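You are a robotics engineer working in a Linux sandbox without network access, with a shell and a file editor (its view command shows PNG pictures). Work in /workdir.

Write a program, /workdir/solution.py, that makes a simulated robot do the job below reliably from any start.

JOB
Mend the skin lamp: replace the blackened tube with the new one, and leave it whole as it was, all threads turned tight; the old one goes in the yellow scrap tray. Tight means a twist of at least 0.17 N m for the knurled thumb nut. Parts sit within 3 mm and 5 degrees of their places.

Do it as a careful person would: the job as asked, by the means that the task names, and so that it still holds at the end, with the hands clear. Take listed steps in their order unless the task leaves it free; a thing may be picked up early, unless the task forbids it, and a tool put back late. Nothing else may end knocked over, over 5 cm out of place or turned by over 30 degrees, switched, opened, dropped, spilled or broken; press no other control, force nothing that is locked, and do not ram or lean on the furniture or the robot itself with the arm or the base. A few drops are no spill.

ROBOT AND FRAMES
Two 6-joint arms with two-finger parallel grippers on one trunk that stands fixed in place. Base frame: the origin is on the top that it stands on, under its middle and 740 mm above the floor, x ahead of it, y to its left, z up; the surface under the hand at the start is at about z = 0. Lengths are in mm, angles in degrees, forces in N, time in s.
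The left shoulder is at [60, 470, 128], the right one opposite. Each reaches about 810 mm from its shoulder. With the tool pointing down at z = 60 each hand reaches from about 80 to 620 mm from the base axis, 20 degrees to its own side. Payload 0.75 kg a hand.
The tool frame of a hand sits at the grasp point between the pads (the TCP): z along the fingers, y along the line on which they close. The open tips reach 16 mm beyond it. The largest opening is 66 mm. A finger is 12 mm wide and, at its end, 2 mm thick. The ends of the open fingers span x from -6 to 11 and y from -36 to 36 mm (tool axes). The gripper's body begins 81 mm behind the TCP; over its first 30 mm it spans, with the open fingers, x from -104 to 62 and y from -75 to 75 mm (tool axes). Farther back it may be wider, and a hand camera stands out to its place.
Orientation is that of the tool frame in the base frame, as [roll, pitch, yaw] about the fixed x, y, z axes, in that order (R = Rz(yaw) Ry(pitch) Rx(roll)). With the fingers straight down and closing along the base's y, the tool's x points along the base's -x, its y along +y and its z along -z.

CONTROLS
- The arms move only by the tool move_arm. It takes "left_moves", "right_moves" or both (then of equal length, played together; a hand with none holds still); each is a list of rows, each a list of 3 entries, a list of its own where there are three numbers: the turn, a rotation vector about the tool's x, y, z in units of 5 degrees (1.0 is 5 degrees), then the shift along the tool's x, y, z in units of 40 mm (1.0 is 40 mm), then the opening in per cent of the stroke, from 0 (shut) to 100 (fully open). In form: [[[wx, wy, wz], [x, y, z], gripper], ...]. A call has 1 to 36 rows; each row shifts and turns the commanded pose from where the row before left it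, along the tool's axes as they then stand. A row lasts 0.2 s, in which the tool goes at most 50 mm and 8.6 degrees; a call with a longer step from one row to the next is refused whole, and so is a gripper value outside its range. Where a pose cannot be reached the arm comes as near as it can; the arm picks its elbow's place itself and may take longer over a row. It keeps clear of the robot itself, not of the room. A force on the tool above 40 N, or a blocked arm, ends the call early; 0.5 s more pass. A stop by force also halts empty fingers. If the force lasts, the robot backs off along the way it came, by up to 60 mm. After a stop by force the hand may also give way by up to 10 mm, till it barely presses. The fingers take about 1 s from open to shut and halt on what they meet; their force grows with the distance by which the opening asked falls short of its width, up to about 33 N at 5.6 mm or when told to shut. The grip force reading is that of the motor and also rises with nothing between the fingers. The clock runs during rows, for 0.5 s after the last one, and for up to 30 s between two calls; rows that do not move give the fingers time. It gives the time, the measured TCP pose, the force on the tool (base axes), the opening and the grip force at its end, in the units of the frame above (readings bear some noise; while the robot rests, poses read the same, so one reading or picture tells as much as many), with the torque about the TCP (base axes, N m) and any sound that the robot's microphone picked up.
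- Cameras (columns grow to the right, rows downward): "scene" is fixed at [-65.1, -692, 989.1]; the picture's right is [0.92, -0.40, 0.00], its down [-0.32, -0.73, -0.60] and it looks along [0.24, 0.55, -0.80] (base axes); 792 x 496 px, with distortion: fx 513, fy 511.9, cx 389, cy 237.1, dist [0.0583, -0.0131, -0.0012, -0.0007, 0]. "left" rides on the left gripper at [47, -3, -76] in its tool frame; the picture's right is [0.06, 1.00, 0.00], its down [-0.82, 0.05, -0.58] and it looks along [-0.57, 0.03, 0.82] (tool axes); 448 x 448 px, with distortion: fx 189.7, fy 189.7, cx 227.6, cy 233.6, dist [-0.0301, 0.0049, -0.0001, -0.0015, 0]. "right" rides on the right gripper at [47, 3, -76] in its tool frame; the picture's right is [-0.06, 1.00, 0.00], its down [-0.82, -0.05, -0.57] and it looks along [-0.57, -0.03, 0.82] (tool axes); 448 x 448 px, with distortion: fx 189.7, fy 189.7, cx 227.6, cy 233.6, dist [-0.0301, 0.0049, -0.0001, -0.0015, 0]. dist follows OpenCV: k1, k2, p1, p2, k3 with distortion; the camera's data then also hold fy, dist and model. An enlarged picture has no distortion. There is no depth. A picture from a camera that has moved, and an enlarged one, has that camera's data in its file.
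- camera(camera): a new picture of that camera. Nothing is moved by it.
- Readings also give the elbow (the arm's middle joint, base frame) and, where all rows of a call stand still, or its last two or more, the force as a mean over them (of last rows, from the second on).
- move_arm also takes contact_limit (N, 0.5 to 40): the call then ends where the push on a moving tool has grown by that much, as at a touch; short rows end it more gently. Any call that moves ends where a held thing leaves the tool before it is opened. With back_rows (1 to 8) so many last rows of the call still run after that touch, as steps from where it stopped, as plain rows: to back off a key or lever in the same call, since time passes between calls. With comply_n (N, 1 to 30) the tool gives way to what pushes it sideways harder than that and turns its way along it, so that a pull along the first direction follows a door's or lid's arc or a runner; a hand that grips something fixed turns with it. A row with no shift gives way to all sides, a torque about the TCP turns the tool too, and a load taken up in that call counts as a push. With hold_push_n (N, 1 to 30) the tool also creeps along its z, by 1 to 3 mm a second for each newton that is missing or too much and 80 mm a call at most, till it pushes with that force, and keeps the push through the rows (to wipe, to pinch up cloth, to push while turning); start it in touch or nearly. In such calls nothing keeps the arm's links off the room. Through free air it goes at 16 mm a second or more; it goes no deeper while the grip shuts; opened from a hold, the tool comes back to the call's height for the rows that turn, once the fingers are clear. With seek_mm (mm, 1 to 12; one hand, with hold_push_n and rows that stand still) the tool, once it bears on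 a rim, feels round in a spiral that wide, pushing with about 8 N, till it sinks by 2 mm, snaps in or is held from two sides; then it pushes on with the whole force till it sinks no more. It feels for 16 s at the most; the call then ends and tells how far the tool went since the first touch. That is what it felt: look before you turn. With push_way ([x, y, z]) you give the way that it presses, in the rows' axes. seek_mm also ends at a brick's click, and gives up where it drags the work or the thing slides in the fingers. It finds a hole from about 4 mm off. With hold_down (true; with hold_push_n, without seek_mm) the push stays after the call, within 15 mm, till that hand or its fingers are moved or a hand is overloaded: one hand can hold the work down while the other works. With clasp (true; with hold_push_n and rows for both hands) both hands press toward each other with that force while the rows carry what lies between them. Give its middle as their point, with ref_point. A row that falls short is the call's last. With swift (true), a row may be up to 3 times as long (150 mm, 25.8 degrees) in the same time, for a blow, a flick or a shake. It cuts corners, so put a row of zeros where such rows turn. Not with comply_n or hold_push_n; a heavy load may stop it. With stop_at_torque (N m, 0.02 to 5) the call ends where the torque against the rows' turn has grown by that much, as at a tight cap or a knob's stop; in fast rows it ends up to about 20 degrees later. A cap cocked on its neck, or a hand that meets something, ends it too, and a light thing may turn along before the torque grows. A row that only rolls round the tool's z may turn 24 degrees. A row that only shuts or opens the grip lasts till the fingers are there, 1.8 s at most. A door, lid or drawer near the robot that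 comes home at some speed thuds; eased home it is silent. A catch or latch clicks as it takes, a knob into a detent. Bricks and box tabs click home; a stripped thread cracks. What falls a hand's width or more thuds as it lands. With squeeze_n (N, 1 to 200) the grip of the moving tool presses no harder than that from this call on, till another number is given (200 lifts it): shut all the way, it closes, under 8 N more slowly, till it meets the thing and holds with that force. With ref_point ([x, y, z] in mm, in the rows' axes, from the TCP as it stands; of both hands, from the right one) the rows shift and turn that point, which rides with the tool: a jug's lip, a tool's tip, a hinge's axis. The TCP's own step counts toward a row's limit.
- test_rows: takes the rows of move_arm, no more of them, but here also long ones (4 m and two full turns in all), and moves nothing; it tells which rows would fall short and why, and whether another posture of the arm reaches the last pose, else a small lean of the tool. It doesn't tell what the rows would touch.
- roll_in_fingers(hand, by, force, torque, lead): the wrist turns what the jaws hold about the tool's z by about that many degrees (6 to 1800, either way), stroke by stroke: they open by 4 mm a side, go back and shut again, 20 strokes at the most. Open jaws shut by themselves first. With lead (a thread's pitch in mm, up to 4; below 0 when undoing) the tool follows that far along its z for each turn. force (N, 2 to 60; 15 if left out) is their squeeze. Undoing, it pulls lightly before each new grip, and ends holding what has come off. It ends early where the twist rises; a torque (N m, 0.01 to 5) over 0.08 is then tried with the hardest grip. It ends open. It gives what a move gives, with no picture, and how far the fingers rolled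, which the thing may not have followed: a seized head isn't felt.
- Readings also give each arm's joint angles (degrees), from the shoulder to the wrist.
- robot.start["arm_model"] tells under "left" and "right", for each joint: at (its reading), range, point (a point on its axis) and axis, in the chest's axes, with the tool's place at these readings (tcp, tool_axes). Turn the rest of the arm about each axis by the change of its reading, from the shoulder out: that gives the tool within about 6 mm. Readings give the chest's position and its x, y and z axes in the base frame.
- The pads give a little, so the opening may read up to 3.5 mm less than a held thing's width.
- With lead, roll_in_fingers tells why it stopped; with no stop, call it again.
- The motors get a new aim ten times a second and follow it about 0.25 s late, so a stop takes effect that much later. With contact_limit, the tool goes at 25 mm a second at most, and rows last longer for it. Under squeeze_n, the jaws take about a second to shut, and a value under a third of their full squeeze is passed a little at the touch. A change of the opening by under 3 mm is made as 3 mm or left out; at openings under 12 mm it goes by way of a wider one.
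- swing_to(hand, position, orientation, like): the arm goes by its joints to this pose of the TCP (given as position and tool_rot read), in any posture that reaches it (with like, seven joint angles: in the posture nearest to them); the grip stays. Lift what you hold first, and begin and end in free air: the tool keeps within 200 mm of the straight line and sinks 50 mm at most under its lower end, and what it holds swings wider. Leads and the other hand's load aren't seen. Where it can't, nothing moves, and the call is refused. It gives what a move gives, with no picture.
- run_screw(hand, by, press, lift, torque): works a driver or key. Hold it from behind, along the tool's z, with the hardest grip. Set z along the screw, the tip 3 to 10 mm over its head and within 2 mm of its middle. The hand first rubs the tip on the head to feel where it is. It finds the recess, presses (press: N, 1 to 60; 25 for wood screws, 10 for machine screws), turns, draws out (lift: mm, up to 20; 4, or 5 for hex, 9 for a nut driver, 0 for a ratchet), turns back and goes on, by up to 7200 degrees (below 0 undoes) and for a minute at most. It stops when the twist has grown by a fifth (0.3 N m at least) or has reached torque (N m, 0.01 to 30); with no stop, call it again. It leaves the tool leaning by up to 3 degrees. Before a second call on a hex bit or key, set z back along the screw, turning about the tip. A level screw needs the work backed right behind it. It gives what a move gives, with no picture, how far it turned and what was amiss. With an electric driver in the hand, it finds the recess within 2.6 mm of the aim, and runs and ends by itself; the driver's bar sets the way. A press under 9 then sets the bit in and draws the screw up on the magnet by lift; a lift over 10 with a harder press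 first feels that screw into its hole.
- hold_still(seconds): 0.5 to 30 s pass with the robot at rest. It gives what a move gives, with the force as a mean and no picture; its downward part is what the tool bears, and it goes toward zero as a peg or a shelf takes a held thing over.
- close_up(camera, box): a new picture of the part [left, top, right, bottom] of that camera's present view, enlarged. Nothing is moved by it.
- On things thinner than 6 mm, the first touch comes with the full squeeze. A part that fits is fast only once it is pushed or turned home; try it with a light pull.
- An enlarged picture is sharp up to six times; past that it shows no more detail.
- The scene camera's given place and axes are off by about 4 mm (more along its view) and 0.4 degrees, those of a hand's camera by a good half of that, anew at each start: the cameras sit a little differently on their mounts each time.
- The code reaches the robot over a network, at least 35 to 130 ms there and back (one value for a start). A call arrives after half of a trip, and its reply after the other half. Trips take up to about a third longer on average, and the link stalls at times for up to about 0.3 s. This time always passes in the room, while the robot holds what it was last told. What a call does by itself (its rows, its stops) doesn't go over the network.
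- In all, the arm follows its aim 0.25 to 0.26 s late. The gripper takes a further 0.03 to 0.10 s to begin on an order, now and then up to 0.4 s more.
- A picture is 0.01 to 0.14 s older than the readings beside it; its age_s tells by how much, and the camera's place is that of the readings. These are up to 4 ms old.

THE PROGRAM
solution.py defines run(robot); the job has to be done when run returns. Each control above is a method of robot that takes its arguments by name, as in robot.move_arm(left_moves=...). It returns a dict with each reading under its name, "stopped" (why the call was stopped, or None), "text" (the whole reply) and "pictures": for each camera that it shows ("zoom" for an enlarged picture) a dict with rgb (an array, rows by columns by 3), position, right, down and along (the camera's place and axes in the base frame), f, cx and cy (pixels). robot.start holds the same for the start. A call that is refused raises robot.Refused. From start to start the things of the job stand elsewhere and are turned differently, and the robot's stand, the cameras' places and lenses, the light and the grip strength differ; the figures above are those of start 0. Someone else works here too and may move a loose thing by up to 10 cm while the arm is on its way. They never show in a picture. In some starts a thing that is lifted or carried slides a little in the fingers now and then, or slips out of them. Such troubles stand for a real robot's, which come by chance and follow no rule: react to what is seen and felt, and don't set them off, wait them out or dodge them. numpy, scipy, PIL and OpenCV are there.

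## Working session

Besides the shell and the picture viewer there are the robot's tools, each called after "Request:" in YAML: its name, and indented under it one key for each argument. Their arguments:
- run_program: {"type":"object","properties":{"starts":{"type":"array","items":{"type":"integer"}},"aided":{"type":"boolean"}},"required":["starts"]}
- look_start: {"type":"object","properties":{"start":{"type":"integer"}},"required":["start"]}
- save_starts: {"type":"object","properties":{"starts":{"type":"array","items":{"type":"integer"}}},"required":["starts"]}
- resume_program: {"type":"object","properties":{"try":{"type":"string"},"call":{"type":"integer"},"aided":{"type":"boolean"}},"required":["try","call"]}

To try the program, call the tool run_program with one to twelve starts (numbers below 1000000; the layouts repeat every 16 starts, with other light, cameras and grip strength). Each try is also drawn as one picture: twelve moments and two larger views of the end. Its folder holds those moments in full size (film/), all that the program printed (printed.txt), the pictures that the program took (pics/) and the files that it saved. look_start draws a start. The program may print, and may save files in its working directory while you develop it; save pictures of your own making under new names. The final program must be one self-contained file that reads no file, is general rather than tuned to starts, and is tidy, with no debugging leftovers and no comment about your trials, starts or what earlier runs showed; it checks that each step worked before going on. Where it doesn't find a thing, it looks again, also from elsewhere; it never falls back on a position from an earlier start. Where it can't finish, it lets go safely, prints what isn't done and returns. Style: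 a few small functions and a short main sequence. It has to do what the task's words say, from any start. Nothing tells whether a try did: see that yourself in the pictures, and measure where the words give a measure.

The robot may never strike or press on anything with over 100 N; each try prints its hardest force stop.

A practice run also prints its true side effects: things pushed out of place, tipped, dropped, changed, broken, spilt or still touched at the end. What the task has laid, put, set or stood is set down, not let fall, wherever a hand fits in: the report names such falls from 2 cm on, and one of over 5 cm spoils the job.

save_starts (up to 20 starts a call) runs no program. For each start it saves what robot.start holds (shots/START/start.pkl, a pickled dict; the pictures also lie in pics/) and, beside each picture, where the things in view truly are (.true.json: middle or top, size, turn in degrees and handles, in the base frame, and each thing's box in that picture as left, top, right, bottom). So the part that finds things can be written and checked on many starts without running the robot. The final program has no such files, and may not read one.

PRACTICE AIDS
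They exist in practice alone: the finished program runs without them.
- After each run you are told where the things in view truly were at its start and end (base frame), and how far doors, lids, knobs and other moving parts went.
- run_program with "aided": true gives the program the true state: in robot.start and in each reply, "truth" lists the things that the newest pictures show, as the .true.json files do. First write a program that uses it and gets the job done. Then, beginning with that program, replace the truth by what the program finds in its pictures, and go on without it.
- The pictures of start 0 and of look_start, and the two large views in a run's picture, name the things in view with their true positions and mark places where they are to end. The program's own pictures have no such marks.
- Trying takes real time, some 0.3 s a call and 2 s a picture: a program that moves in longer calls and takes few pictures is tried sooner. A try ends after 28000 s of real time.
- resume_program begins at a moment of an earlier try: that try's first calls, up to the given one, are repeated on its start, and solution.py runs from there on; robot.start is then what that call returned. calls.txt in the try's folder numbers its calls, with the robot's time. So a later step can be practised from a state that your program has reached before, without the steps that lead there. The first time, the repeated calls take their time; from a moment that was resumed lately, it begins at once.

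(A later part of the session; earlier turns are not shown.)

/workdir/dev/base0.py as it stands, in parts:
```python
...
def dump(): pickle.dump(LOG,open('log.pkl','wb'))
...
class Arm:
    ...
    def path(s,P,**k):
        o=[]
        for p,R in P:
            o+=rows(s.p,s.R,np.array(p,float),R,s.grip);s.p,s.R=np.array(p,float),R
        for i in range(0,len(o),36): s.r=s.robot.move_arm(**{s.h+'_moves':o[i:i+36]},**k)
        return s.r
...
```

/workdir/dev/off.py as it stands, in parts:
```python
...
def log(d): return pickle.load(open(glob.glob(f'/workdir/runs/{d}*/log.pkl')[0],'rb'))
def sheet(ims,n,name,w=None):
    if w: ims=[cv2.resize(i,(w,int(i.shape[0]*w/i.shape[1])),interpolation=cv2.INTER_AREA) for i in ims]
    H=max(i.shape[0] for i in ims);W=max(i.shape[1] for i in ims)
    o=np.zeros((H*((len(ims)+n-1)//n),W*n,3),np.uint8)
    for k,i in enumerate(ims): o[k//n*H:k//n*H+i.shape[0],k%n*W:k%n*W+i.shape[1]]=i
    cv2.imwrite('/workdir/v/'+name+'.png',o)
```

Request:
run_program:
  starts: [8,10]
  aided: true

```text
start 8: the program ran to its end; ended at 106 s after 84 calls; force stops 0; side effects: none; picture: runs/004_start8/film.png
truly, at the start (base frame, mm): lamp front cover middle [134.0, -130.0, 43.0], turned -90.0 degrees; white tube middle [84.0, -130.0, 30.0], turned -90.0 degrees; new tube middle [350.0, -358.0, 10.0], turned 24.0 degrees; knurled thumb nut middle [134.0, -43.0, 53.0], turned -90.0 degrees; knurled thumb nut middle [134.0, -217.0, 53.0], turned -90.0 degrees; blackened tube middle [184.0, -130.0, 30.0], turned -90.0 degrees; yellow scrap tray top [254.0, 160.0, 4.0], turned -90.0 degrees; tube packing rest middle [266.0, -400.0, 10.0], turned -79.0 degrees; lens tissue box middle [559.0, 420.0, 25.0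], turned -79.0 degrees; leaflet middle [495.0, -86.0, 133.0], turned -89.0 degrees; skin lamp body middle [134.0, -198.0, 28.0], turned -90.0 degrees; yellow scrap tray middle [254.0, 160.0, 14.0], turned -90.0 degrees; drying beads tub middle [559.0, 800.0, 45.0], turned -102.0 degrees
truly, at the end (base frame, mm): lamp front cover middle [134.0, -130.0, 43.0], turned -90.0 degrees; white tube middle [84.0, -130.0, 30.0], turned -90.0 degrees; new tube middle [350.0, -358.0, 10.0], turned 24.0 degrees; knurled thumb nut middle [134.0, -43.0, 53.0], turned -90.0 degrees; knurled thumb nut middle [134.0, -217.0, 53.0], turned -90.0 degrees; blackened tube middle [184.0, -130.0, 30.0], turned -90.0 degrees; yellow scrap tray top [254.0, 160.0, 4.0], turned -90.0 degrees; tube packing rest middle [266.0, -400.0, 10.0], turned -79.0 degrees; lens tissue box middle [559.0, 420.0, 25.0], turned -79.0 degrees; skin lamp body middle [134.0, -198.0, 28.0], turned -90.0 degrees; leaflet middle [495.0, -86.0, 133.0], turned -89.0 degrees; yellow scrap tray middle [254.0, 160.0, 14.0], turned -90.0 degrees; drying beads tub middle [559.0, 800.0, 45.0], turned -102.0 degrees
ake dp [ 2.6 -0.4 -2.1] dq [ 0.02  0.39 -0.05 -0.86  0.    0.15] F [0.0, 1.7, 2.3] [-0.31, 0.2, -0.05]
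6 go    dp [ 1.1 -1.6 -1.4] dq [ 0.19 -0.01  0.31 -0.86 -0.16  0.41] F [-2.9, -7.6, -2.0] [0.28, -0.1, 0.04]
6 shake dp [ 1.9 -1.2 -4.3] dq [ 0.01  0.6   0.11 -0.7  -0.09  0.18] F [0.9, -2.0, -2.7] [0.16, -0.02, 0.0]
7 go    dp [  1.3  -1.1 -10.6] dq [ 0.17  1.16  0.69 -0.74 -0.38  0.2 ] F [0.5, 0.5, -5.4] [0.29, 0.03, 0.02]
7 shake dp [ 2.6 -0.3 -3.9] dq [ 0.1   0.51  0.17 -0.94 -0.15  0.36] F [1.0, 4.1, 1.5] [-0.36, -0.09, 0.04]
8 go    dp [ 4.7 -2.4 -4.3] dq [-0.27 -0.06  0.91 -0.86 -0.6  -0.2 ] F [-1.4, -11.3, -3.9] [0.22, -0.16, 0.02]
8 shake dp [ 1.6  0.7 -8.1] dq [ 0.21  1.01  0.09 -0.88 -0.13  0.28] F [1.3, 8.5, 1.2] [-0.1, 0.07, 0.01]
9 go    dp [1.3 0.6 1.4] dq [ 0.23  0.17 -0.54 -0.87  0.52  0.18] F [0.0, 1.1, 4.9] [-0.25, -0.02, 0.05]
9 shake dp [ 3.4 -1.2 -6.4] dq [-0.07  0.81  0.06 -0.9  -0.01  0.19] F [0.1, -2.8, -2.8] [0.22, -0.16, 0.06]
10 go    dp [ 2.1 -1.7 -6.5] dq [ 0.06  0.82  0.07 -0.84  0.19 -0.09] F [-0.3, -1.7, -2.7] [0.26, -0.15, 0.08]
10 shake dp [ 1.2  0.4 -4.2] dq [ 0.18  0.72 -0.25 -0.74  0.12  0.3 ] F [-0.5, 5.7, 0.5] [0.06, 0.03, -0.02]
11 go    dp [ 1.6  0.  -4.5] dq [ 0.15  0.73 -0.21 -0.81  0.15 -0.02] F [-0.1, 1.8, 0.8] [0.09, 0.06, 0.01]
11 shake dp [ 1.6 -0.8 -5.7] dq [ 0.13  0.66  0.15 -0.81 -0.13  0.17] F [1.8, 3.9, 0.1] [-0.09, -0.08, 0.0]
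12 go    dp [ 1.1  3.  -5.9] dq [ 0.46  1.2  -0.28 -0.96 -0.4   0.62] F [2.4, 10.0, 0.3] [0.32, 0.06, -0.04]
12 shake dp [ 2.2 -0.3 -4.3] dq [ 0.05  0.54  0.21 -0.74 -0.29  0.25] F [0.3, 3.0, -1.6] [-0.05, 0.1, -0.02]
13 go    dp [ 0.  -0.1 -3.1] dq [ 0.6   0.66  0.02 -0.87 -0.07  1.06] F [1.1, 8.1, 1.6] [-0.25, 0.17, -0.03]
13 shake dp [ 1.9 -0.8 -2.7] dq [ 0.21  0.51  0.08 -0.95 -0.11  0.51] F [-0.1, -0.1, -1.2] [0.04, 0.07, 0.0]
14 go    dp [ 1.6 -0.5 -1.1] dq [ 0.48  0.29 -0.14 -1.36  0.09  0.82] F [2.2, 7.3, 3.1] [-0.34, 0.01, 0.03]
14 shake dp [ 2.3 -2.1 -4. ] dq [-0.29  0.26  0.47 -0.53 -0.31 -0.15] F [1.0, 0.0, -3.4] [0.22, 0.01, -0.05]
15 go    dp [-0.6 -0.8 -2. ] dq [-0.01 -0.22  0.6  -0.06 -0.59  0.31] F [-5.4, -3.8, -4.1] [0.29, -0.15, -0.03]
15 shake dp [ 1.3 -0.8 -2. ] dq [-0.15  0.24  0.18 -0.23 -0.37 -0.19] F [2.5, 0.9, -0.1] [0.02, 0.06, 0.04]
16 go    dp [ 0.9  1.5 -0.2] dq [ 0.39  0.    0.04 -0.1  -0.44  0.42] F [7.0, 3.2, 1.1] [-0.01, -0.32, 0.02]
16 shake dp [ 0.6  1.  -0.5] dq [ 0.29 -0.    0.1  -0.1  -0.4   0.22] F [-2.9, -0.9, -2.9] [-0.05, -0.29, -0.02]

start 10: the program crashed; ended at 105 s after 84 calls; force stops 0; side effects: none; picture: runs/004_start10/film.png
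truly, at the start (base frame, mm): lamp front cover middle [134.0, -130.0, 43.0], turned -90.0 degrees; white tube middle [84.0, -130.0, 30.0], turned -90.0 degrees; new tube middle [302.0, -351.0, 8.0], turned -165.0 degrees; knurled thumb nut middle [134.0, -43.0, 53.0], turned -90.0 degrees; knurled thumb nut middle [134.0, -217.0, 53.0], turned -90.0 degrees; blackened tube middle [184.0, -130.0, 30.0], turned -90.0 degrees; yellow scrap tray top [254.0, 160.0, 4.0], turned -90.0 degrees; lens tissue box middle [559.0, 420.0, 25.0], turned -79.0 degrees; tube packing rest middle [306.0, -488.0, 10.0], turned -66.0 degrees; skin lamp body middle [134.0, -198.0, 28.0], turned -90.0 degrees; leaflet middle [476.0, -16.0, 133.0], turned -91.0 degrees; yellow scrap tray middle [254.0, 160.0, 14.0], turned -90.0 degrees; drying beads tub middle [559.0, 800.0, 45.0], turned -102.0 degrees
truly, at the end (base frame, mm): lamp front cover middle [134.0, -130.0, 43.0], turned -90.0 degrees; white tube middle [84.0, -130.0, 30.0], turned -90.0 degrees; new tube middle [302.0, -351.0, 8.0], turned -165.0 degrees; knurled thumb nut middle [134.0, -43.0, 53.0], turned -90.0 degrees; knurled thumb nut middle [134.0, -217.0, 53.0], turned -90.0 degrees; blackened tube middle [184.0, -130.0, 30.0], turned -90.0 degrees; yellow scrap tray top [254.0, 160.0, 4.0], turned -90.0 degrees; tube packing rest middle [306.0, -488.0, 10.0], turned -66.0 degrees; lens tissue box middle [559.0, 420.0, 25.0], turned -79.0 degrees; skin lamp body middle [134.0, -198.0, 28.0], turned -90.0 degrees; yellow scrap tray middle [254.0, 160.0, 14.0], turned -90.0 degrees; drying beads tub middle [559.0, 800.0, 45.0], turned -102.0 degrees; leaflet middle [476.0, -16.0, 133.0], turned -91.0 degrees
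0.2 ] F [0.0, 2.6, 0.5] [-0.25, -0.05, 0.01]
10 go    dp [ 2.  -1.5 -6.2] dq [-0.02  0.85 -0.05 -0.63  0.3  -0.13] F [-0.9, -2.2, -0.6] [-0.21, -0.07, 0.01]
10 shake dp [ 2.2 -0.4 -6.1] dq [ 0.06  0.97 -0.24 -0.81  0.26  0.31] F [-0.5, -1.5, -1.3] [-0.08, 0.0, -0.01]
11 go    dp [ 2.2 -0.4 -6.1] dq [ 0.04  1.06 -0.38 -0.76  0.44  0.06] F [0.0, 0.3, -0.5] [0.01, -0.02, 0.0]
11 shake dp [ 3.3 -1.5 -6.6] dq [-0.09  0.91 -0.04 -0.85  0.23  0.36] F [-0.2, -2.5, -3.0] [0.17, -0.05, 0.01]
12 go    dp [ 2.   1.9 -5.6] dq [ 0.17  1.37 -0.54 -0.77  0.24  0.38] F [2.8, 12.0, 0.6] [-0.08, -0.05, 0.01]
12 shake dp [ 1.4 -0.6 -4.7] dq [ 0.22  0.79 -0.01 -0.84  0.18  0.55] F [-1.0, -2.2, -2.4] [0.01, 0.0, -0.03]
13 go    dp [ 1.8  1.1 -1.3] dq [ 0.24  0.89 -0.59 -0.79  0.43  0.76] F [2.0, 9.0, -0.4] [-0.12, -0.02, 0.0]
13 shake dp [ 2.  -0.7 -1.5] dq [ 0.03  0.4  -0.07 -0.71  0.11  0.32] F [1.9, 2.9, 1.1] [-0.22, 0.12, 0.0]
14 go    dp [ 0.8  0.5 -2. ] dq [ 0.67  0.59 -0.19 -1.28 -0.02  0.74] F [2.4, 6.8, 3.7] [-0.21, 0.02, 0.07]
14 shake dp [ 0.8 -1.1 -3.5] dq [ 0.6   0.4   0.21 -1.36 -0.16  0.88] F [-0.4, 0.0, -2.2] [0.02, -0.13, 0.0]
15 go    dp [-2.7 -0.7 -1.5] dq [ 0.31 -0.55  0.79 -0.06 -0.46  0.43] F [-4.0, -3.7, -4.0] [0.22, -0.14, -0.02]
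15 shake dp [ 0.1 -0.3 -0.7] dq [ 0.12  0.24 -0.08 -0.25  0.17  0.09] F [3.6, 1.0, -0.2] [-0.08, 0.27, -0.04]
16 go    dp [0.4 2.1 1.9] dq [ 0.5  -0.16 -0.25 -0.    0.02  0.7 ] F [6.7, 3.1, 1.5] [-0.01, -0.25, 0.01]
16 shake dp [ 0.7  0.3 -0.4] dq [ 0.01  0.03  0.05  0.   -0.29  0.01] F [4.5, 3.0, 0.4] [-0.09, -0.06, -0.01]
Traceback (most recent call last):
  File "solution.py", line 58, in run
    try: main(robot)
         ~~~~^^^^^^^
  File "solution.py", line 78, in main
    robot.close_up(camera='scene',box=[u[0]-100,u[1]-105,u[0]+100,u[1]+35])
    ~~~~~~~~~~~~~~^^^^^^^^^^^^^^^^^^^^^^^^^^^^^^^^^^^^^^^^^^^^^^^^^^^^^^^^^
  File "solution.py", line 9, in g
    t=time.time(); o=f(**k); o['real']=time.time()-t; LOG.append((n,k,o)); return o
                     ~^^^^^
Refused: -25.479637968533268 is not a number from 0 to 496
```

```bash
cd /workdir && cat > /tmp/a.py <<'EOF'
import sys; sys.path.insert(0,'/workdir/dev')
from off import *
L=log('004_start8')
z=[r['pictures']['zoom']['rgb'][:,:,::-1] for n,k,r in L if n=='close_up']
g=lambda i:(255*(i/255.)**0.55).astype(np.uint8)
sheet([g(z[i]) for i in (1,3,6,7)],2,'a')
sheet([g(z[i]) for i in (0,2,4)],3,'b')
EOF
python3 /tmp/a.py
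```

```text
(no output)
```

View /workdir/v/a.png

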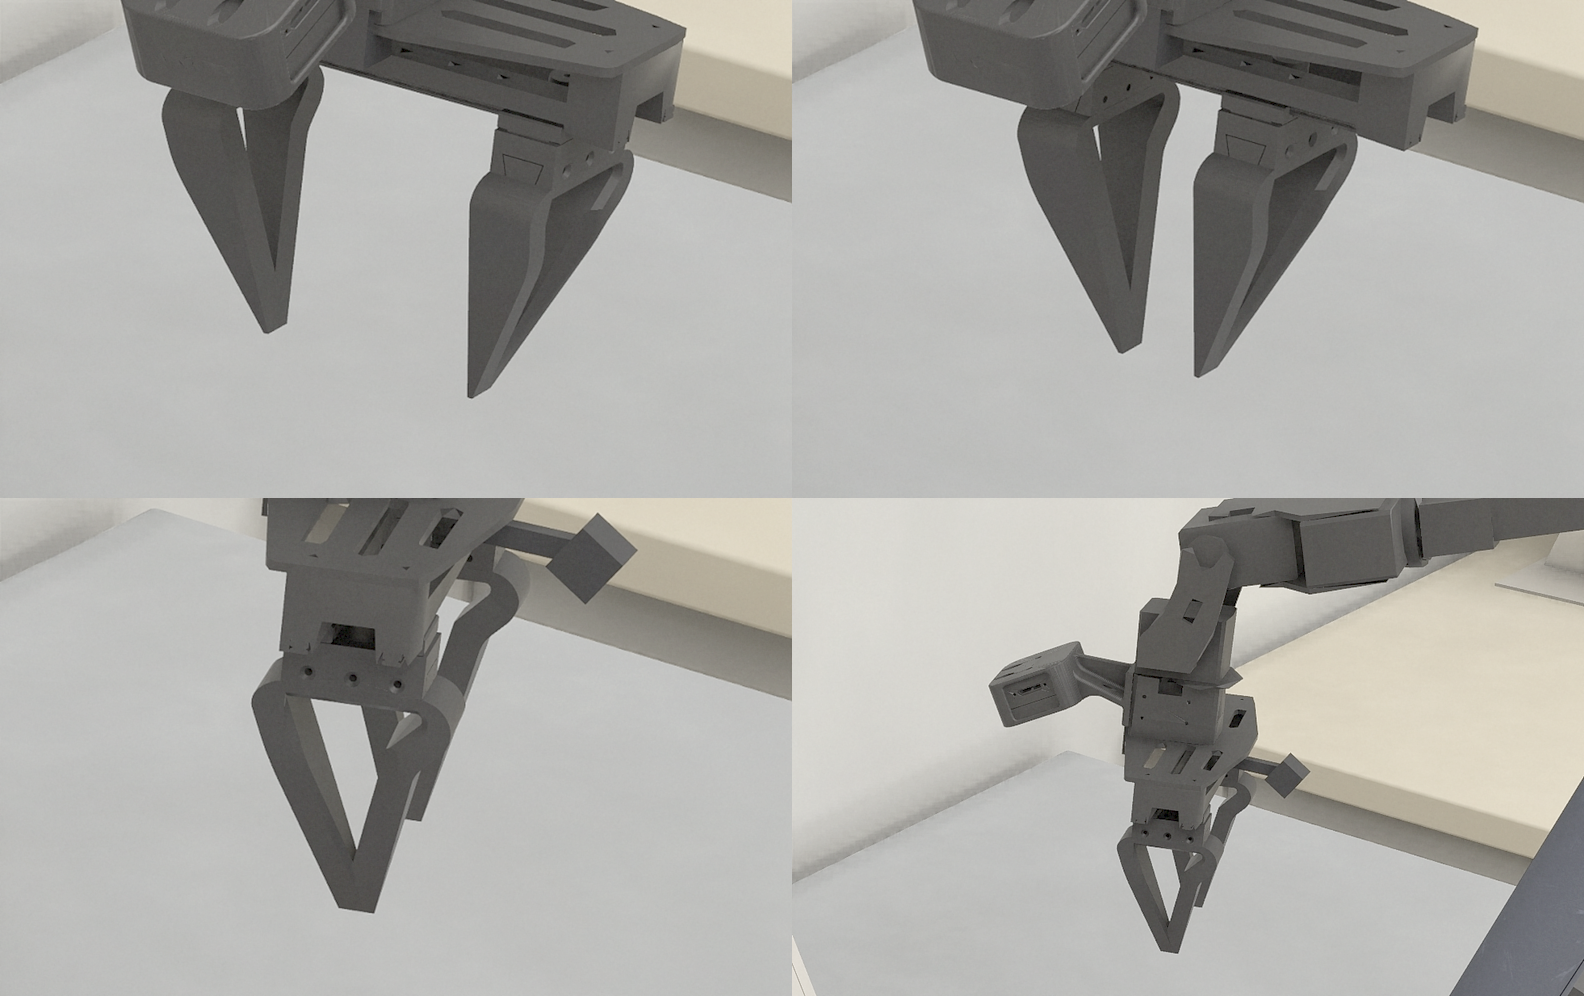

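View /workdir/v/b.png

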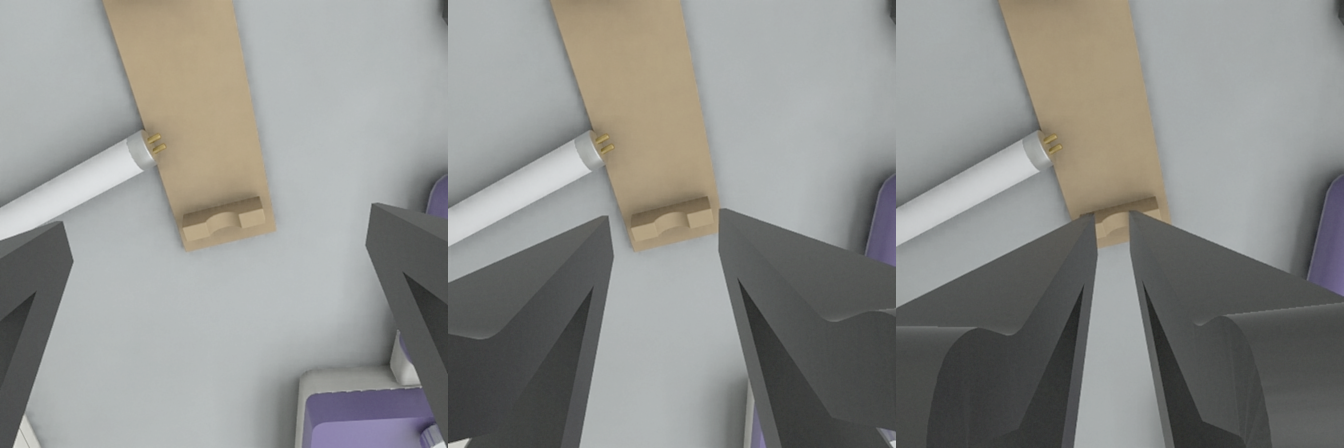

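```bash
cd /workdir && cat > dev/vis0.py <<'EOF'
import numpy as np, cv2
from scipy.spatial.transform import Rotation as Rot
def frame(R=None,p=(0,0,0)):
    T=np.eye(4); T[:3,3]=p
    if R is not None: T[:3,:3]=R
    return T
inv=np.linalg.inv
def apply(T,P): return np.asarray(P,float)@T[:3,:3].T+T[:3,3]
def rot(w): return Rot.from_rotvec(w,degrees=True).as_matrix()
def rotvec(R): return Rot.from_matrix(R[:3,:3]).as_rotvec(degrees=True)
class View:
    def __init__(s,p):
        s.p=p; s.rgb=p['rgb'].astype(np.float32)
        s.pose=frame(Rot.from_matrix(np.array([p['right'],p['down'],p['along']]).T).as_matrix(),p['position'])
        s.f=np.array([p['f'],p.get('fy',p['f'])]); s.c=np.array([p['cx'],p['cy']]); s.dist=np.array(p.get('dist',[0]*5),float)
        r,g,b=cv2.split(cv2.GaussianBlur(s.rgb,(0,0),0.7))
        s.ch=dict(purple=(b-g),light=(r+g+b)/3,hue=(b-g)/(b+g+20)*200)
        s.blind=np.zeros(r.shape,np.uint8)
    def px(s,P):
        z=np.maximum(P[...,2],1); x=P[...,0]/z; y=P[...,1]/z; k1,k2,p1,p2,k3=s.dist; r=np.minimum(x*x+y*y,4); k=1+k1*r+k2*r*r
        return np.stack([x*k+2*p1*x*y+p2*(r+2*x*x), y*k+p1*(r+2*y*y)+2*p2*x*y],-1)*s.f+s.c
    def at(s,im,uv,border=0):
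        uv=uv.astype(np.float32); sh=uv.shape[:-1]; uv=uv.reshape(sh[0],-1,2)
        return cv2.remap(im,uv[...,0],uv[...,1],cv2.INTER_LINEAR,borderMode=cv2.BORDER_REPLICATE).reshape(sh)
def outline(cx,cy,hx,hy,r,step=3):
    P=[];N=[]
    for sg in (1,-1):
        for t in np.linspace(-1,1,int(2*(hx-r)/step)+1): P.append((cx+t*(hx-r),cy+sg*hy));N.append((0,sg))
        for t in np.linspace(-1,1,int(2*(hy-r)/step)+1): P.append((cx+sg*hx,cy+t*(hy-r)));N.append((sg,0))
    return np.array(P,float),np.array(N,float)
def prism(o,z0,z1,eye,hole=False,facing=True):
    P,N=o; N=-N if hole else N
    f=((eye[:2]-P)*N).sum(1)>0
    k=np.ones(len(P),bool) if facing else ~f
    return np.c_[P,np.where(f,z0,z1)][k],np.c_[N,0*f][k]
def cover(eye):
    E=[(*prism(outline(0,0,100,76,10),22,45,eye,facing=False),'purple',-1,'out')]
    P,N=prism(outline(0,0,100,76,10),22,45,eye);k=P[:,2]<30
    E.append((P[k],N[k],'light',1,'low'))
    E.append((P[k]+[0,0,23],N[k],'purple',-1,'crease'))
    for x in (-43,0,43):
        for y in (-50,50): E.append((*prism(outline(x,y,19.5,13,3),42,45,eye,True,False),'purple',-1,'win'))
    E.append((*prism(outline(0,0,50,24,7),45,65,eye),'purple',1,'hood'))
    return E
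def fit(v,model,T,radii=(20,10,5,3,3),dbg=None):
    T=T.copy()
    for rad in radii:
        E=model(inv(T)[:3,3]); Ps=[];U=[];NN=[];W=[];tags=[];N3=[]
        for P,N,ch,sg,tag in E:
            if not len(P): continue
            t=np.cross(N,[0,0,1]);u=v.px(apply(T,P));d=v.px(apply(T,P+t*.1))-u;n=d[:,::-1]*[1,-1];n/=np.linalg.norm(n,axis=1)[:,None]+1e-9
            n*=np.sign(((v.px(apply(T,P+N*.1))-u)*n).sum(1))[:,None]
            o=np.arange(-rad-1,rad+1.01,.5);pr=v.at(v.ch[ch],u[:,None]+n[:,None]*o[None,:,None])
            g=(pr[:,4:]-pr[:,:-4])*sg;o=o[2:-2]
            if ch=='purple':
                l=v.at(v.ch['light'],u[:,None]+n[:,None]*(o[None,:,None]-sg*2.5))
            i=np.clip(g.argmax(1),1,len(o)-2);k=np.arange(len(P));a,b,c=g[k,i-1],g[k,i],g[k,i+1]
            off=o[i]+.5*np.clip((a-c)/(2*(a-2*b+c)-1e-6),-1,1)
            ok=(b>6)&(b>=a)&(b>=c)&(u>3).all(1)&(u<np.array(v.rgb.shape[1::-1])-4).all(1)&(v.at(v.blind,u)==0)&(apply(T,P)[:,2]>10)
            Ps.append(P[ok]);U.append((u+n*off[:,None])[ok]);NN.append(n[ok]);tags+=[tag]*ok.sum();N3.append(N[ok])
        P,U,n,N3=map(np.concatenate,(Ps,U,NN,N3))
        for it in range(6):
            C=apply(T,P);u=v.px(C);r=((U-u)*n).sum(1);G=np.stack([((v.px(C+e*.01)-u)*n).sum(1)*100 for e in np.eye(3)],1)
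            piv=np.array([0,0,100.]);Jm=np.c_[G,np.cross(C-piv,G)*np.pi/180]
            s=max(rad/6,.3);w=1/(1+(r/s)**2)**2/s**2
            d=np.linalg.solve(Jm.T@(Jm*w[:,None])+np.diag([.1]*3+[.3]*3),Jm.T@(w*r))
            Q=rot(d[3:]);T=frame(Q,piv-Q@piv+d[:3])@T
    if dbg is not None: dbg.update(P=P,U=U,r=r,tags=np.array(tags),N=N3,mm=r/(G*(N3@T[:3,:3].T)).sum(1))
    return T,(abs(r)<.7).sum(),np.median(abs(r))
def fingers(v,cam_tool,w):
    for s in (1,-1):
        P=np.array([(x,s*(w/2+y),z) for z,xs,ys in ((17,(-5,9),(-2,4)),(-50,(-24,28),(-2,22))) for x in xs for y in ys])
        P=np.concatenate([P[:4]*(1-t)+P[4:]*t for t in np.linspace(0,1,6)])
        cv2.fillConvexPoly(v.blind,cv2.convexHull(v.px(apply(cam_tool,P)).astype(np.int32)),1)
EOF
cat > /tmp/a.py <<'EOF'
import sys; sys.path.insert(0,'/workdir/dev')
from off import *
from vis0 import *
LAMP=frame(rot([0,0,90]),[134,-130,0])
ims=[];D={};stats={}
for run in ('004_start8','004_start10'):
  L=log(run);D[run]=[]
  for n,k,r in L:
    if 'right_position' in r: last=r; H=frame(Rot.from_euler('xyz',r['right_tool_rot'],degrees=True).as_matrix(),r['right_position'])
    if n=='camera':
        v=View(r['pictures']['right']);X=inv(H)@v.pose;fingers(v,inv(X),last['right_width'])
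        d={};T,ni,med=fit(v,cover,inv(v.pose)@LAMP,dbg=d)
        Ht=LAMP@inv(T)@inv(X)
        print(H[:3,3],last['right_tool_rot'][2],'dp',Ht[:3,3]-H[:3,3],'dr',rotvec(Ht@inv(H)),ni,round(med,2))
        D[run].append((last,v.pose,LAMP@inv(T),ni))
        im=cv2.resize(r['pictures']['right']['rgb'][:,:,::-1],None,fx=2,fy=2)
        im[cv2.resize(v.blind,None,fx=2,fy=2)>0,0]+=40
        for u,e in zip(d['U'],d['r']): cv2.circle(im,tuple((u*2+1).astype(int)),1,(0,255,0) if abs(e)<.7 else (0,0,255),-1)
        ims.append(im)
        if ni>150:
            for t,N,P,m,e in zip(d['tags'],d['N'],d['P'],d['mm'],d['r']):
                if abs(e)<1.5: stats.setdefault((t,int(abs(N[1])),round(float(P@N),1)),[]).append(m)
for k in sorted(stats): print(k,len(stats[k]),np.median(stats[k]).round(2),np.std(stats[k]).round(2))
sheet([ims[i] for i in (3,19)],2,'a')
pickle.dump(D,open('/tmp/D.pkl','wb'))
EOF
python3 /tmp/a.py
```

```text
[ 134.4 -218.4  200.2] -90.5 dp [-0.81 -7.17  0.33] dr [-0.16  1.27  0.04] 364 0.16
[ 134.4 -217.9  198.2] -90.0 dp [-0.96 -6.61  0.58] dr [-0.26  1.32  0.04] 367 0.18
[ 134.6 -216.1  113.9] -89.9 dp [ 1.14 -0.33  1.62] dr [-1.54  1.61 -0.16] 232 0.28
[ 136.1 -217.8  108.5] -90.1 dp [ 0.55 -0.18  1.99] dr [-1.62  1.61 -0.2 ] 222 0.29
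[ 135.7 -217.7  108.5] -134.7 dp [ 0.3  -5.73  1.18] dr [-0.64  1.5  -0.22] 270 0.12
[ 136.2 -218.8  108.8] -134.9 dp [ 0.35 -5.75  1.  ] dr [-0.62  1.45 -0.29] 263 0.11
[ 135.6 -218.5  108.6] -179.5 dp [-0.57 -4.7   1.13] dr [-0.75  0.88 -0.3 ] 170 0.09
[ 135.9 -217.6  106.5] -179.7 dp [-0.3  -4.65  0.87] dr [-0.73  0.87 -0.33] 171 0.1
[ 135.7 -217.6  106.8] -45.1 dp [ 1.27 -6.72  1.5 ] dr [-0.76  1.26 -0.32] 253 0.13
[ 135.6 -217.9  107.3] -44.9 dp [ 0.88 -2.87  1.89] dr [-1.    1.21 -0.24] 191 0.16
[ 136.7 -133.9  107.8] -89.7 dp [ 1.31 -7.19  1.24] dr [-0.58  1.26 -0.24] 286 0.15
[ 136.6 -130.4  107.9] -89.8 dp [ 1.4  -7.24  1.13] dr [-0.55  1.29 -0.25] 284 0.17
[ 185.1 -131.6  108.6] -89.9 dp [-0.12 -7.14  2.1 ] dr [-0.45  0.93 -0.22] 161 0.12
[ 185.9 -131.2  105.7] -89.9 dp [ 0.98 -7.01  1.1 ] dr [-0.19  1.59 -0.19] 156 0.12
[ 135.3 -131.1  169.4] -89.9 dp [ 0.64 -6.9   1.22] dr [-0.53  1.35  0.02] 329 0.15
[ 136.6 -130.3  176.1] -90.1 dp [ 0.35 -6.77  1.27] dr [-0.52  1.28  0.04] 335 0.14
[138.7 -45.4 175.7] -90.0 dp [ 1.22 -7.08  1.03] dr [-0.7   1.29  0.16] 252 0.13
[135.6 -42.3 171.9] -90.0 dp [ 1.44 -6.84  1.07] dr [-0.66  1.28  0.17] 253 0.15
[135.3 -42.4 111.4] -89.7 dp [ 2.44 -6.98  1.14] dr [-0.68  1.29 -0.13] 182 0.11
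[137.4 -44.2 103.6] -90.0 dp [ 2.17 -6.87  1.07] dr [-0.72  1.28 -0.18] 181 0.11
[136.1 -44.7 103.5] -179.6 dp [ 1.26 -4.71  0.79] dr [-1.02  0.78 -0.11] 204 0.12
[135.2 -42.6 105.8] -179.9 dp [ 1.1  -4.84  0.95] dr [-1.05  0.84 -0.09] 202 0.11
[135.6 -43.  105.5] 100.4 dp [ 3.12 -3.94  0.66] dr [-1.38  1.08  0.06] 348 0.18
[135.6 -43.8 104.3] 100.2 dp [ 3.2  -4.07  0.89] dr [-1.4   1.1  -0.03] 346 0.19
[ 135.1 -127.   144.1] -179.9 dp [ 0.56 -4.47  1.02] dr [-0.97  0.99 -0.14] 291 0.14
[ 136.2 -130.3  145.7] -180.0 dp [ 0.47 -4.69  1.03] dr [-0.95  0.97 -0.1 ] 284 0.14
[ 134.  -217.1  106.9] -90.1 dp [ 0.95 -0.36  1.44] dr [-1.54  1.63 -0.1 ] 226 0.3
[ 135.9 -217.8  107.3] -89.9 dp [ 0.65 -0.33  2.54] dr [-1.86  1.59 -0.22] 225 0.27
[ 135.6 -217.5  148.9] -89.6 dp [-0.28  3.59  0.46] dr [-1.85  1.23 -0.03] 244 0.25
[ 136.3 -219.1  146. ] -89.9 dp [-0.14  4.2   0.64] dr [-1.89  1.27 -0.06] 244 0.28
[ 259.4 -300.8  148. ] -90.3 dp [-10.56   5.12 -16.86] dr [ 3.48 -0.6  -0.74] 176 0.14
[ 261.3 -300.8  148. ] -89.9 dp [-10.62   4.47 -16.76] dr [ 3.57 -0.51 -0.74] 176 0.14
[ 260.9 -398.5  149.8] -70.0 dp [-2.25 -2.16  2.91] dr [ 1.05  1.42 -0.2 ] 370 0.21
[ 260.6 -399.   149.5] -69.9 dp [-1.94 -1.26  2.11] dr [ 1.12  1.58 -0.13] 386 0.21
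[ 260.6 -399.   149.5] -89.6 dp [-4.76 -0.86  0.83] dr [ 1.42  0.72 -0.31] 211 0.32
[ 260.7 -399.3  149.3] -89.7 dp [ 0.  0. -0.] dr [-0.  0.  0.] 0 nan
[ 260.8 -399.4  149.3] -89.7 dp [-0.  0.  0.] dr [-0. -0. -0.] 0 nan
[ 136.2 -218.9  200.6] -90.4 dp [1.85 5.86 1.08] dr [ 1.8  -4.29  2.02] 324 0.26
[ 135.1 -218.   197.7] -90.0 dp [2.11 6.15 0.84] dr [ 1.77 -4.25  2.05] 320 0.28
[ 136.3 -215.7  114.2] -90.0 dp [0.76 8.45 1.18] dr [ 1.58 -3.85  3.17] 321 0.26
[ 136.3 -218.3  107.5] -89.9 dp [0.99 8.34 1.05] dr [ 1.54 -3.84  3.3 ] 326 0.26
[ 136.1 -218.8  107.5] -135.1 dp [2.09 8.39 1.92] dr [ 1.3  -3.13  3.35] 227 0.19
[ 135.3 -219.2  107.5] -135.3 dp [2.   8.22 1.56] dr [ 1.37 -3.22  3.36] 227 0.23
[ 136.3 -218.8  107.4] 180.0 dp [0.57 8.62 1.33] dr [ 1.26 -3.81  3.41] 189 0.14
[ 135.7 -219.   106.8] 179.9 dp [0.16 8.52 1.14] dr [ 1.32 -3.99  3.39] 185 0.17
[ 135.9 -219.   106.8] -45.4 dp [0.94 8.53 1.6 ] dr [ 1.42 -3.88  3.39] 226 0.23
[ 135.4 -219.2  106.5] -45.1 dp [1.02 8.66 1.66] dr [ 1.38 -3.84  3.45] 224 0.23
[ 137.1 -133.6  107.9] -89.9 dp [-0.33  9.19  1.83] dr [ 1.77 -3.69  3.31] 238 0.25
[ 137.5 -131.2  106. ] -90.1 dp [-0.7   9.46  1.88] dr [ 1.79 -3.68  3.33] 242 0.26
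[ 185.  -132.   107.4] -90.2 dp [-0.52  8.26  1.87] dr [ 1.16 -4.17  3.22] 149 0.2
[ 185.5 -131.5  106.9] -90.1 dp [-0.53  8.45  2.07] dr [ 1.02 -4.26  3.29] 146 0.15
[ 136.5 -130.7  169.8] -90.0 dp [0.44 8.49 1.77] dr [ 1.75 -4.04  2.56] 285 0.23
[ 136.  -131.2  175.5] -90.1 dp [0.12 8.52 1.94] dr [ 1.76 -4.09  2.48] 288 0.27
[137.4 -46.4 176.1] -90.1 dp [-1.18  8.82  2.1 ] dr [ 1.79 -3.91  2.15] 182 0.21
[135.9 -42.8 172. ] -90.0 dp [-1.65  8.85  2.18] dr [ 1.91 -4.02  2.23] 186 0.18
[136.4 -43.7 110.5] -89.9 dp [-2.21  9.61  2.32] dr [ 1.95 -3.79  2.9 ] 156 0.17
[135.5 -44.  103.8] -89.9 dp [-2.11  9.89  2.08] dr [ 1.87 -3.75  2.97] 155 0.23
[136.  -44.5 103.8] -179.7 dp [-3.32  9.96  1.88] dr [ 1.45 -4.09  3.07] 168 0.19
[136.2 -43.4 103.9] -180.0 dp [-2.83 10.02  2.09] dr [ 1.55 -3.82  2.98] 170 0.19
[136.2 -43.4 103.9] 100.2 dp [-3.48  3.79  2.62] dr [ 2.65 -3.96  3.32] 224 0.29
[137.3 -44.5 103.4] 99.8 dp [-3.48  3.92  2.71] dr [ 2.66 -3.94  3.3 ] 228 0.28
[ 136.  -128.1  144.4] -180.0 dp [-0.63  9.44  1.75] dr [ 1.37 -3.78  2.79] 270 0.21
[ 135.4 -130.6  145.3] 179.9 dp [-0.34  9.23  2.14] dr [ 1.41 -3.77  2.82] 269 0.21
[ 135.8 -215.9  108.7] -90.2 dp [0.88 8.84 1.16] dr [ 1.5  -3.8   3.33] 316 0.3
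[ 136.  -217.7  108.5] -90.0 dp [0.84 8.7  1.07] dr [ 1.45 -3.89  3.28] 326 0.26
[ 134.8 -216.5  148. ] -89.4 dp [0.6  6.35 1.94] dr [ 1.12 -4.37  2.5 ] 358 0.28
[ 134.8 -218.1  146.5] -89.6 dp [0.12 6.4  1.96] dr [ 1.15 -4.44  2.51] 373 0.25
[ 257.3 -300.7  148.5] -90.1 dp [ -4.34   9.79 -19.37] dr [ 2.24 -5.81  1.96] 146 0.22
[ 260.1 -300.3  149.3] -89.9 dp [-13.09  20.   -29.39] dr [ 3.64 -9.14  1.53] 154 0.21
[ 260.4 -397.9  151.9] -70.2 dp [ 5.43 20.92  2.45] dr [-3.16 -2.83  2.86] 207 0.25
[ 260.7 -399.7  149.6] -70.0 dp [ 3.22 18.41  5.1 ] dr [-3.06 -3.62  2.53] 198 0.36
[ 259.8 -399.8  149.6] -90.0 dp [-13.71  21.65 -19.37] dr [ 3.45 -9.25  1.1 ] 126 0.31
[ 259.7 -399.4  149.6] -90.2 dp [ 0.  0. -0.] dr [-0.  0.  0.] 0 nan
[ 259.6 -399.4  149.6] -90.2 dp [-0.  0. -0.] dr [-0.  0.  0.] 0 nan
(np.str_('crease'), 0, 100.0) 1091 0.16 0.45
(np.str_('crease'), 1, 76.0) 350 0.54 0.71
(np.str_('hood'), 0, 50.0) 1046 -0.12 0.9
(np.str_('hood'), 1, 24.0) 2693 -0.07 0.37
(np.str_('low'), 0, 100.0) 829 -0.06 0.4
(np.str_('low'), 1, 76.0) 474 -0.04 0.34
(np.str_('out'), 0, 100.0) 2329 -0.03 0.83
(np.str_('out'), 1, 76.0) 4736 -0.02 0.34
(np.str_('win'), 0, -62.5) 381 0.09 0.39
(np.str_('win'), 0, -19.5) 579 0.03 0.55
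(np.str_('win'), 0, 23.5) 538 0.31 0.86
(np.str_('win'), 1, -63.0) 271 0.58 0.64
(np.str_('win'), 1, 37.0) 2838 0.4 0.39
numpy/_core/fromnumeric.py:3860: RuntimeWarning: Mean of empty slice.
  return _methods._mean(a, axis=axis, dtype=dtype,
numpy/_core/_methods.py:144: RuntimeWarning: invalid value encountered in scalar divide
  ret = ret.dtype.type(ret / rcount)
```

View /workdir/v/a.png

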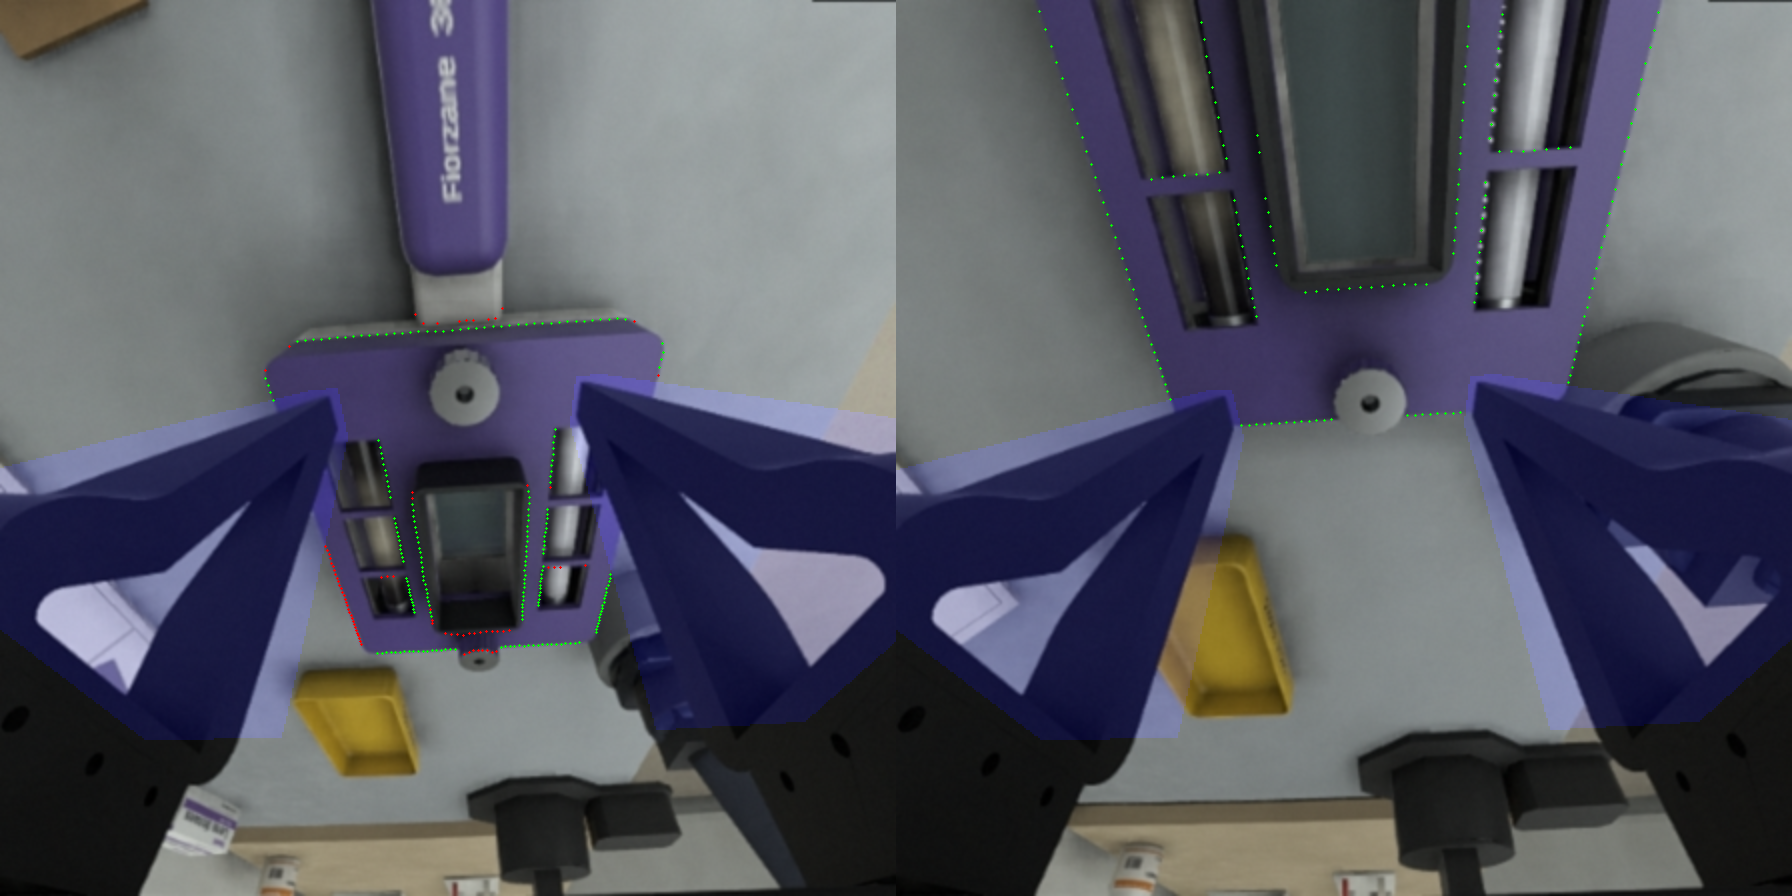

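```bash
cd /workdir && cat > /tmp/f.py <<'EOF'
import sys; sys.path.insert(0,'/workdir/dev')
from off import *
from vis0 import *
from scipy.optimize import least_squares
def edges(g,w):
    xa,xb,t,s1,sx,sy,gap,sg=g; zt=16;P=[];T=[]
    for s in (1,-1):
        A=np.array([xa,gap,zt]);B=np.array([xb,gap,zt]);C=A+[0,t,0]
        poly=[B+np.array([-s1,sg,-1])*40,B,A,C,C+np.array([sx,sy,-1])*30]
        poly=[(p+[0,w/2,0])*[1,s,1] for p in poly]
        for a,b,n in zip(poly,poly[1:],(20,8,1,16)):
            for u in (np.arange(n)+1)/(n+1): P.append(a+(b-a)*u);T.append((b-a)/np.linalg.norm(b-a)*s)
    return np.array(P),np.array(T)
def meas(v,X,P,T,rad):
    u=v.px(apply(X,P));d=v.px(apply(X,P+T*.1))-u;n=d[:,::-1]*[1,-1];n/=np.linalg.norm(n,axis=1)[:,None]
    o=np.arange(-rad-1,rad+1.01,.25);pr=v.at(v.ch['light'],u[:,None]+n[:,None]*o[None,:,None]);g=pr[:,8:]-pr[:,:-8];o=o[4:-4]
    i=np.clip(g.argmax(1),2,len(o)-3);k=np.arange(len(P));a,b,c=g[k,i-2],g[k,i],g[k,i+2]
    off=o[i]+.5*np.clip((a-c)/(2*(a-2*b+c)-1e-6),-1,1)
    return u+n*off[:,None],n,(b>15)&(u>3).all(1)&(u<444).all(1)
S=[]
for i,run in enumerate(('004_start8','004_start10')):
  for n,k,r in log(run):
    if 'right_position' in r: last=r; H=frame(Rot.from_euler('xyz',r['right_tool_rot'],degrees=True).as_matrix(),r['right_position'])
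    if n=='close_up' and k['camera']=='right':
        v=View(r['pictures']['zoom']);S.append((i,v,inv(v.pose)@H,last['right_width']));print(inv(S[-1][2])[:3].round(4).tolist(),last['right_width'])
x=np.r_[5,-5,1.5,.3,.3,.3,0,0,np.zeros(12)]
corr=lambda x,i:frame(rot(x[11+6*i:14+6*i]),x[8+6*i:11+6*i])
for rad in (25,15,8,4,2,2):
    M=[meas(v,corr(x,i)@X,*edges(x[:8],w),rad) for i,v,X,w in S]
    def res(x):
        return np.concatenate([((U-v.px(apply(corr(x,i)@X,edges(x[:8],w)[0])))*n).sum(1)[ok] for (i,v,X,w),(U,n,ok) in zip(S,M)]+[x[8:]*np.tile([.15]*3+[1.5]*3,2)])
    o=least_squares(res,x,loss='soft_l1',f_scale=.3);x=o.x;print(x.round(3).tolist(),np.median(abs(o.fun)))
g=x[:8];out=[]
for s in range(16):
    r=pickle.load(open(f'shots/{s}/start.pkl','rb'))
    for h in ('right','left'):
        H=frame(Rot.from_euler('xyz',r[h+'_tool_rot'],degrees=True).as_matrix(),r[h+'_position']);v=View(r['pictures'][h]);X=inv(v.pose)@H;P,T=edges(g,r[h+'_width']);y=np.zeros(6)
        f=lambda y:X@frame(rot(y[3:]),y[:3])
        for rad in (12,6,3,2):
            U,n,ok=meas(v,f(y),P,T,rad)
            o=least_squares(lambda y:np.r_[((U-v.px(apply(f(y),P)))*n).sum(1)[ok],y*([.05]*3+[.5]*3)],y,loss='soft_l1',f_scale=.3);y=o.x
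        print(s,h,y,np.median(abs(o.fun)).round(2),v.c,v.dist[0]);out.append(y)
print(np.mean(out,0),np.std(out,0))
EOF
python3 /tmp/f.py
```

```text
[[-0.0592, -0.818, -0.5722, 47.0508], [0.9982, -0.0473, -0.0356, 2.3352], [0.0021, -0.5733, 0.8193, -75.2955]] 66.0
[[-0.0601, -0.8178, -0.5724, 46.8541], [0.9982, -0.0481, -0.0361, 2.4508], [0.002, -0.5735, 0.8192, -75.4958]] 23.6
[[-0.0588, -0.8176, -0.5727, 46.8541], [0.9983, -0.0471, -0.0353, 2.4508], [0.0018, -0.5738, 0.819, -75.4958]] 7.4
[[-0.0616, -0.8167, -0.5738, 47.0315], [0.9981, -0.0508, -0.0348, 2.2], [-0.0007, -0.5748, 0.8183, -75.318]] 66.1
[[-0.06, -0.8172, -0.5733, 46.9393], [0.9982, -0.0493, -0.0342, 2.1366], [-0.0003, -0.5743, 0.8187, -75.3182]] 24.1
[[-0.0596, -0.8173, -0.5731, 46.7084], [0.9982, -0.0484, -0.0348, 2.4684], [0.0007, -0.5741, 0.8188, -75.2958]] 6.3
[10.081, 0.584, 1.132, 0.386, 0.213, 0.401, 0.141, 0.1, 0.301, 1.456, 3.219, 0.015, -0.422, 0.058, 0.636, 1.407, 1.181, -0.178, -0.003, -0.172] 0.3736468652561753
[10.074, 0.036, 1.398, 0.361, 0.2, 0.423, -0.032, 0.1, 0.322, 1.811, 2.903, 0.2, -0.438, 0.038, 0.612, 1.411, 0.617, -0.265, 0.004, -0.135] 0.29054704200670123
[9.962, -0.09, 1.396, 0.358, 0.2, 0.424, -0.03, 0.1, 0.312, 1.809, 2.854, 0.253, -0.435, 0.029, 0.662, 1.268, 0.548, -0.304, -0.025, -0.14] 0.2852994817575394
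[9.88, -0.147, 1.466, 0.357, 0.202, 0.418, -0.026, 0.099, 0.27, 1.752, 2.844, 0.245, -0.41, 0.008, 0.658, 1.263, 0.541, -0.275, -0.026, -0.138] 0.27544439603866
[9.854, -0.174, 1.453, 0.358, 0.202, 0.42, -0.028, 0.1, 0.296, 1.703, 2.808, 0.227, -0.426, 0.005, 0.665, 1.237, 0.511, -0.277, -0.03, -0.137] 0.2788845343516809
[9.81, -0.228, 1.427, 0.357, 0.202, 0.42, -0.028, 0.099, 0.279, 1.682, 2.789, 0.24, -0.417, -0.001, 0.675, 1.208, 0.497, -0.27, -0.036, -0.136] 0.2725334872251698
0 right [-3.62 -1.62  2.63 -0.54  0.22  0.04] 0.11 [227.6 233.6] -0.0301
0 left [-1.62 -3.05  1.31  0.5   0.06  0.16] 0.11 [227.6 233.6] -0.0301
1 right [-0.05  1.24  0.29 -0.22 -0.13 -0.29] 0.09 [227.6 233.6] -0.0301
1 left [-2.31 -2.    1.58  0.25 -0.17 -0.08] 0.11 [227.6 233.6] -0.0301
2 right [-1.29 -0.35 -2.5  -0.09  0.07 -0.21] 0.11 [227.6 233.6] -0.0301
2 left [-3.88 -2.17  3.58 -0.05 -0.17  0.05] 0.08 [227.6 233.6] -0.0301
3 right [-1.98  0.57 -1.6   0.07 -0.15 -0.18] 0.09 [227.6 233.6] -0.0301
3 left [-2.47 -0.76  0.77  0.31 -0.27  0.  ] 0.11 [227.6 233.6] -0.0301
4 right [ 3.31 -0.99 -4.81  0.04  0.08 -0.1 ] 0.09 [227.6 233.6] -0.0301
4 left [ 2.82 -1.94 -3.14  0.12 -0.04  0.07] 0.07 [227.6 233.6] -0.0301
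5 right [-2.77 -1.28  1.   -0.04 -0.07 -0.48] 0.1 [227.6 233.6] -0.0301
5 left [-2.95 -3.28  2.57  0.48 -0.02  0.18] 0.11 [227.6 233.6] -0.0301
6 right [-3.43  0.6   2.83 -0.17  0.19 -0.13] 0.09 [227.6 233.6] -0.0301
6 left [-3.21 -1.05  3.72  0.4  -0.1   0.19] 0.08 [227.6 233.6] -0.0301
7 right [-1.48  1.48  1.11 -0.18 -0.14  0.16] 0.1 [227.6 233.6] -0.0301
7 left [ 0.81 -1.76 -2.16  0.37 -0.05  0.38] 0.11 [227.6 233.6] -0.0301
8 right [-2.7  -0.86  1.64 -0.11 -0.01 -0.1 ] 0.1 [227.6 233.6] -0.0301
8 left [-2.59 -1.39  1.68  0.45 -0.23  0.21] 0.08 [227.6 233.6] -0.0301
9 right [ 0.85 -0.16 -0.29 -0.2   0.14 -0.07] 0.1 [227.6 233.6] -0.0301
9 left [-3.55 -1.12  2.91  0.04  0.22 -0.09] 0.09 [227.6 233.6] -0.0301
10 right [-1.67  0.25 -0.68 -0.36  0.1  -0.5 ] 0.09 [227.6 233.6] -0.0301
10 left [-2.72 -0.52  1.77  0.17  0.09 -0.08] 0.11 [227.6 233.6] -0.0301
11 right [-1.07 -1.22  0.7  -0.39  0.06 -0.27] 0.09 [227.6 233.6] -0.0301
11 left [-3.79 -0.53  0.51  0.26 -0.12  0.51] 0.09 [227.6 233.6] -0.0301
12 right [-2.7  -1.15  6.78 -0.14 -0.01 -0.31] 0.07 [227.6 233.6] -0.0301
12 left [-3.19 -0.29  1.37 -0.04  0.15  0.06] 0.07 [227.6 233.6] -0.0301
13 right [-3.21 -3.01  3.04 -0.04 -0.55 -0.33] 0.1 [227.6 233.6] -0.0301
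13 left [-1.75 -3.57 -0.8   0.23  0.05  0.27] 0.08 [227.6 233.6] -0.0301
14 right [-1.03 -3.84  3.35 -0.64 -1.04 -3.44] 0.17 [227.6 233.6] -0.0301
14 left [-4.81 -2.05  2.55  0.28 -0.42  0.46] 0.09 [227.6 233.6] -0.0301
15 right [-1.51 -2.93  6.47  3.13 -5.8  -0.98] 0.62 [227.6 233.6] -0.0301
15 left [-1.1  -1.39 -1.46  0.5  -0.23  0.03] 0.09 [227.6 233.6] -0.0301
[-1.9  -1.25  1.15  0.14 -0.26 -0.15] [1.81 1.32 2.48 0.61 1.02 0.66]
```

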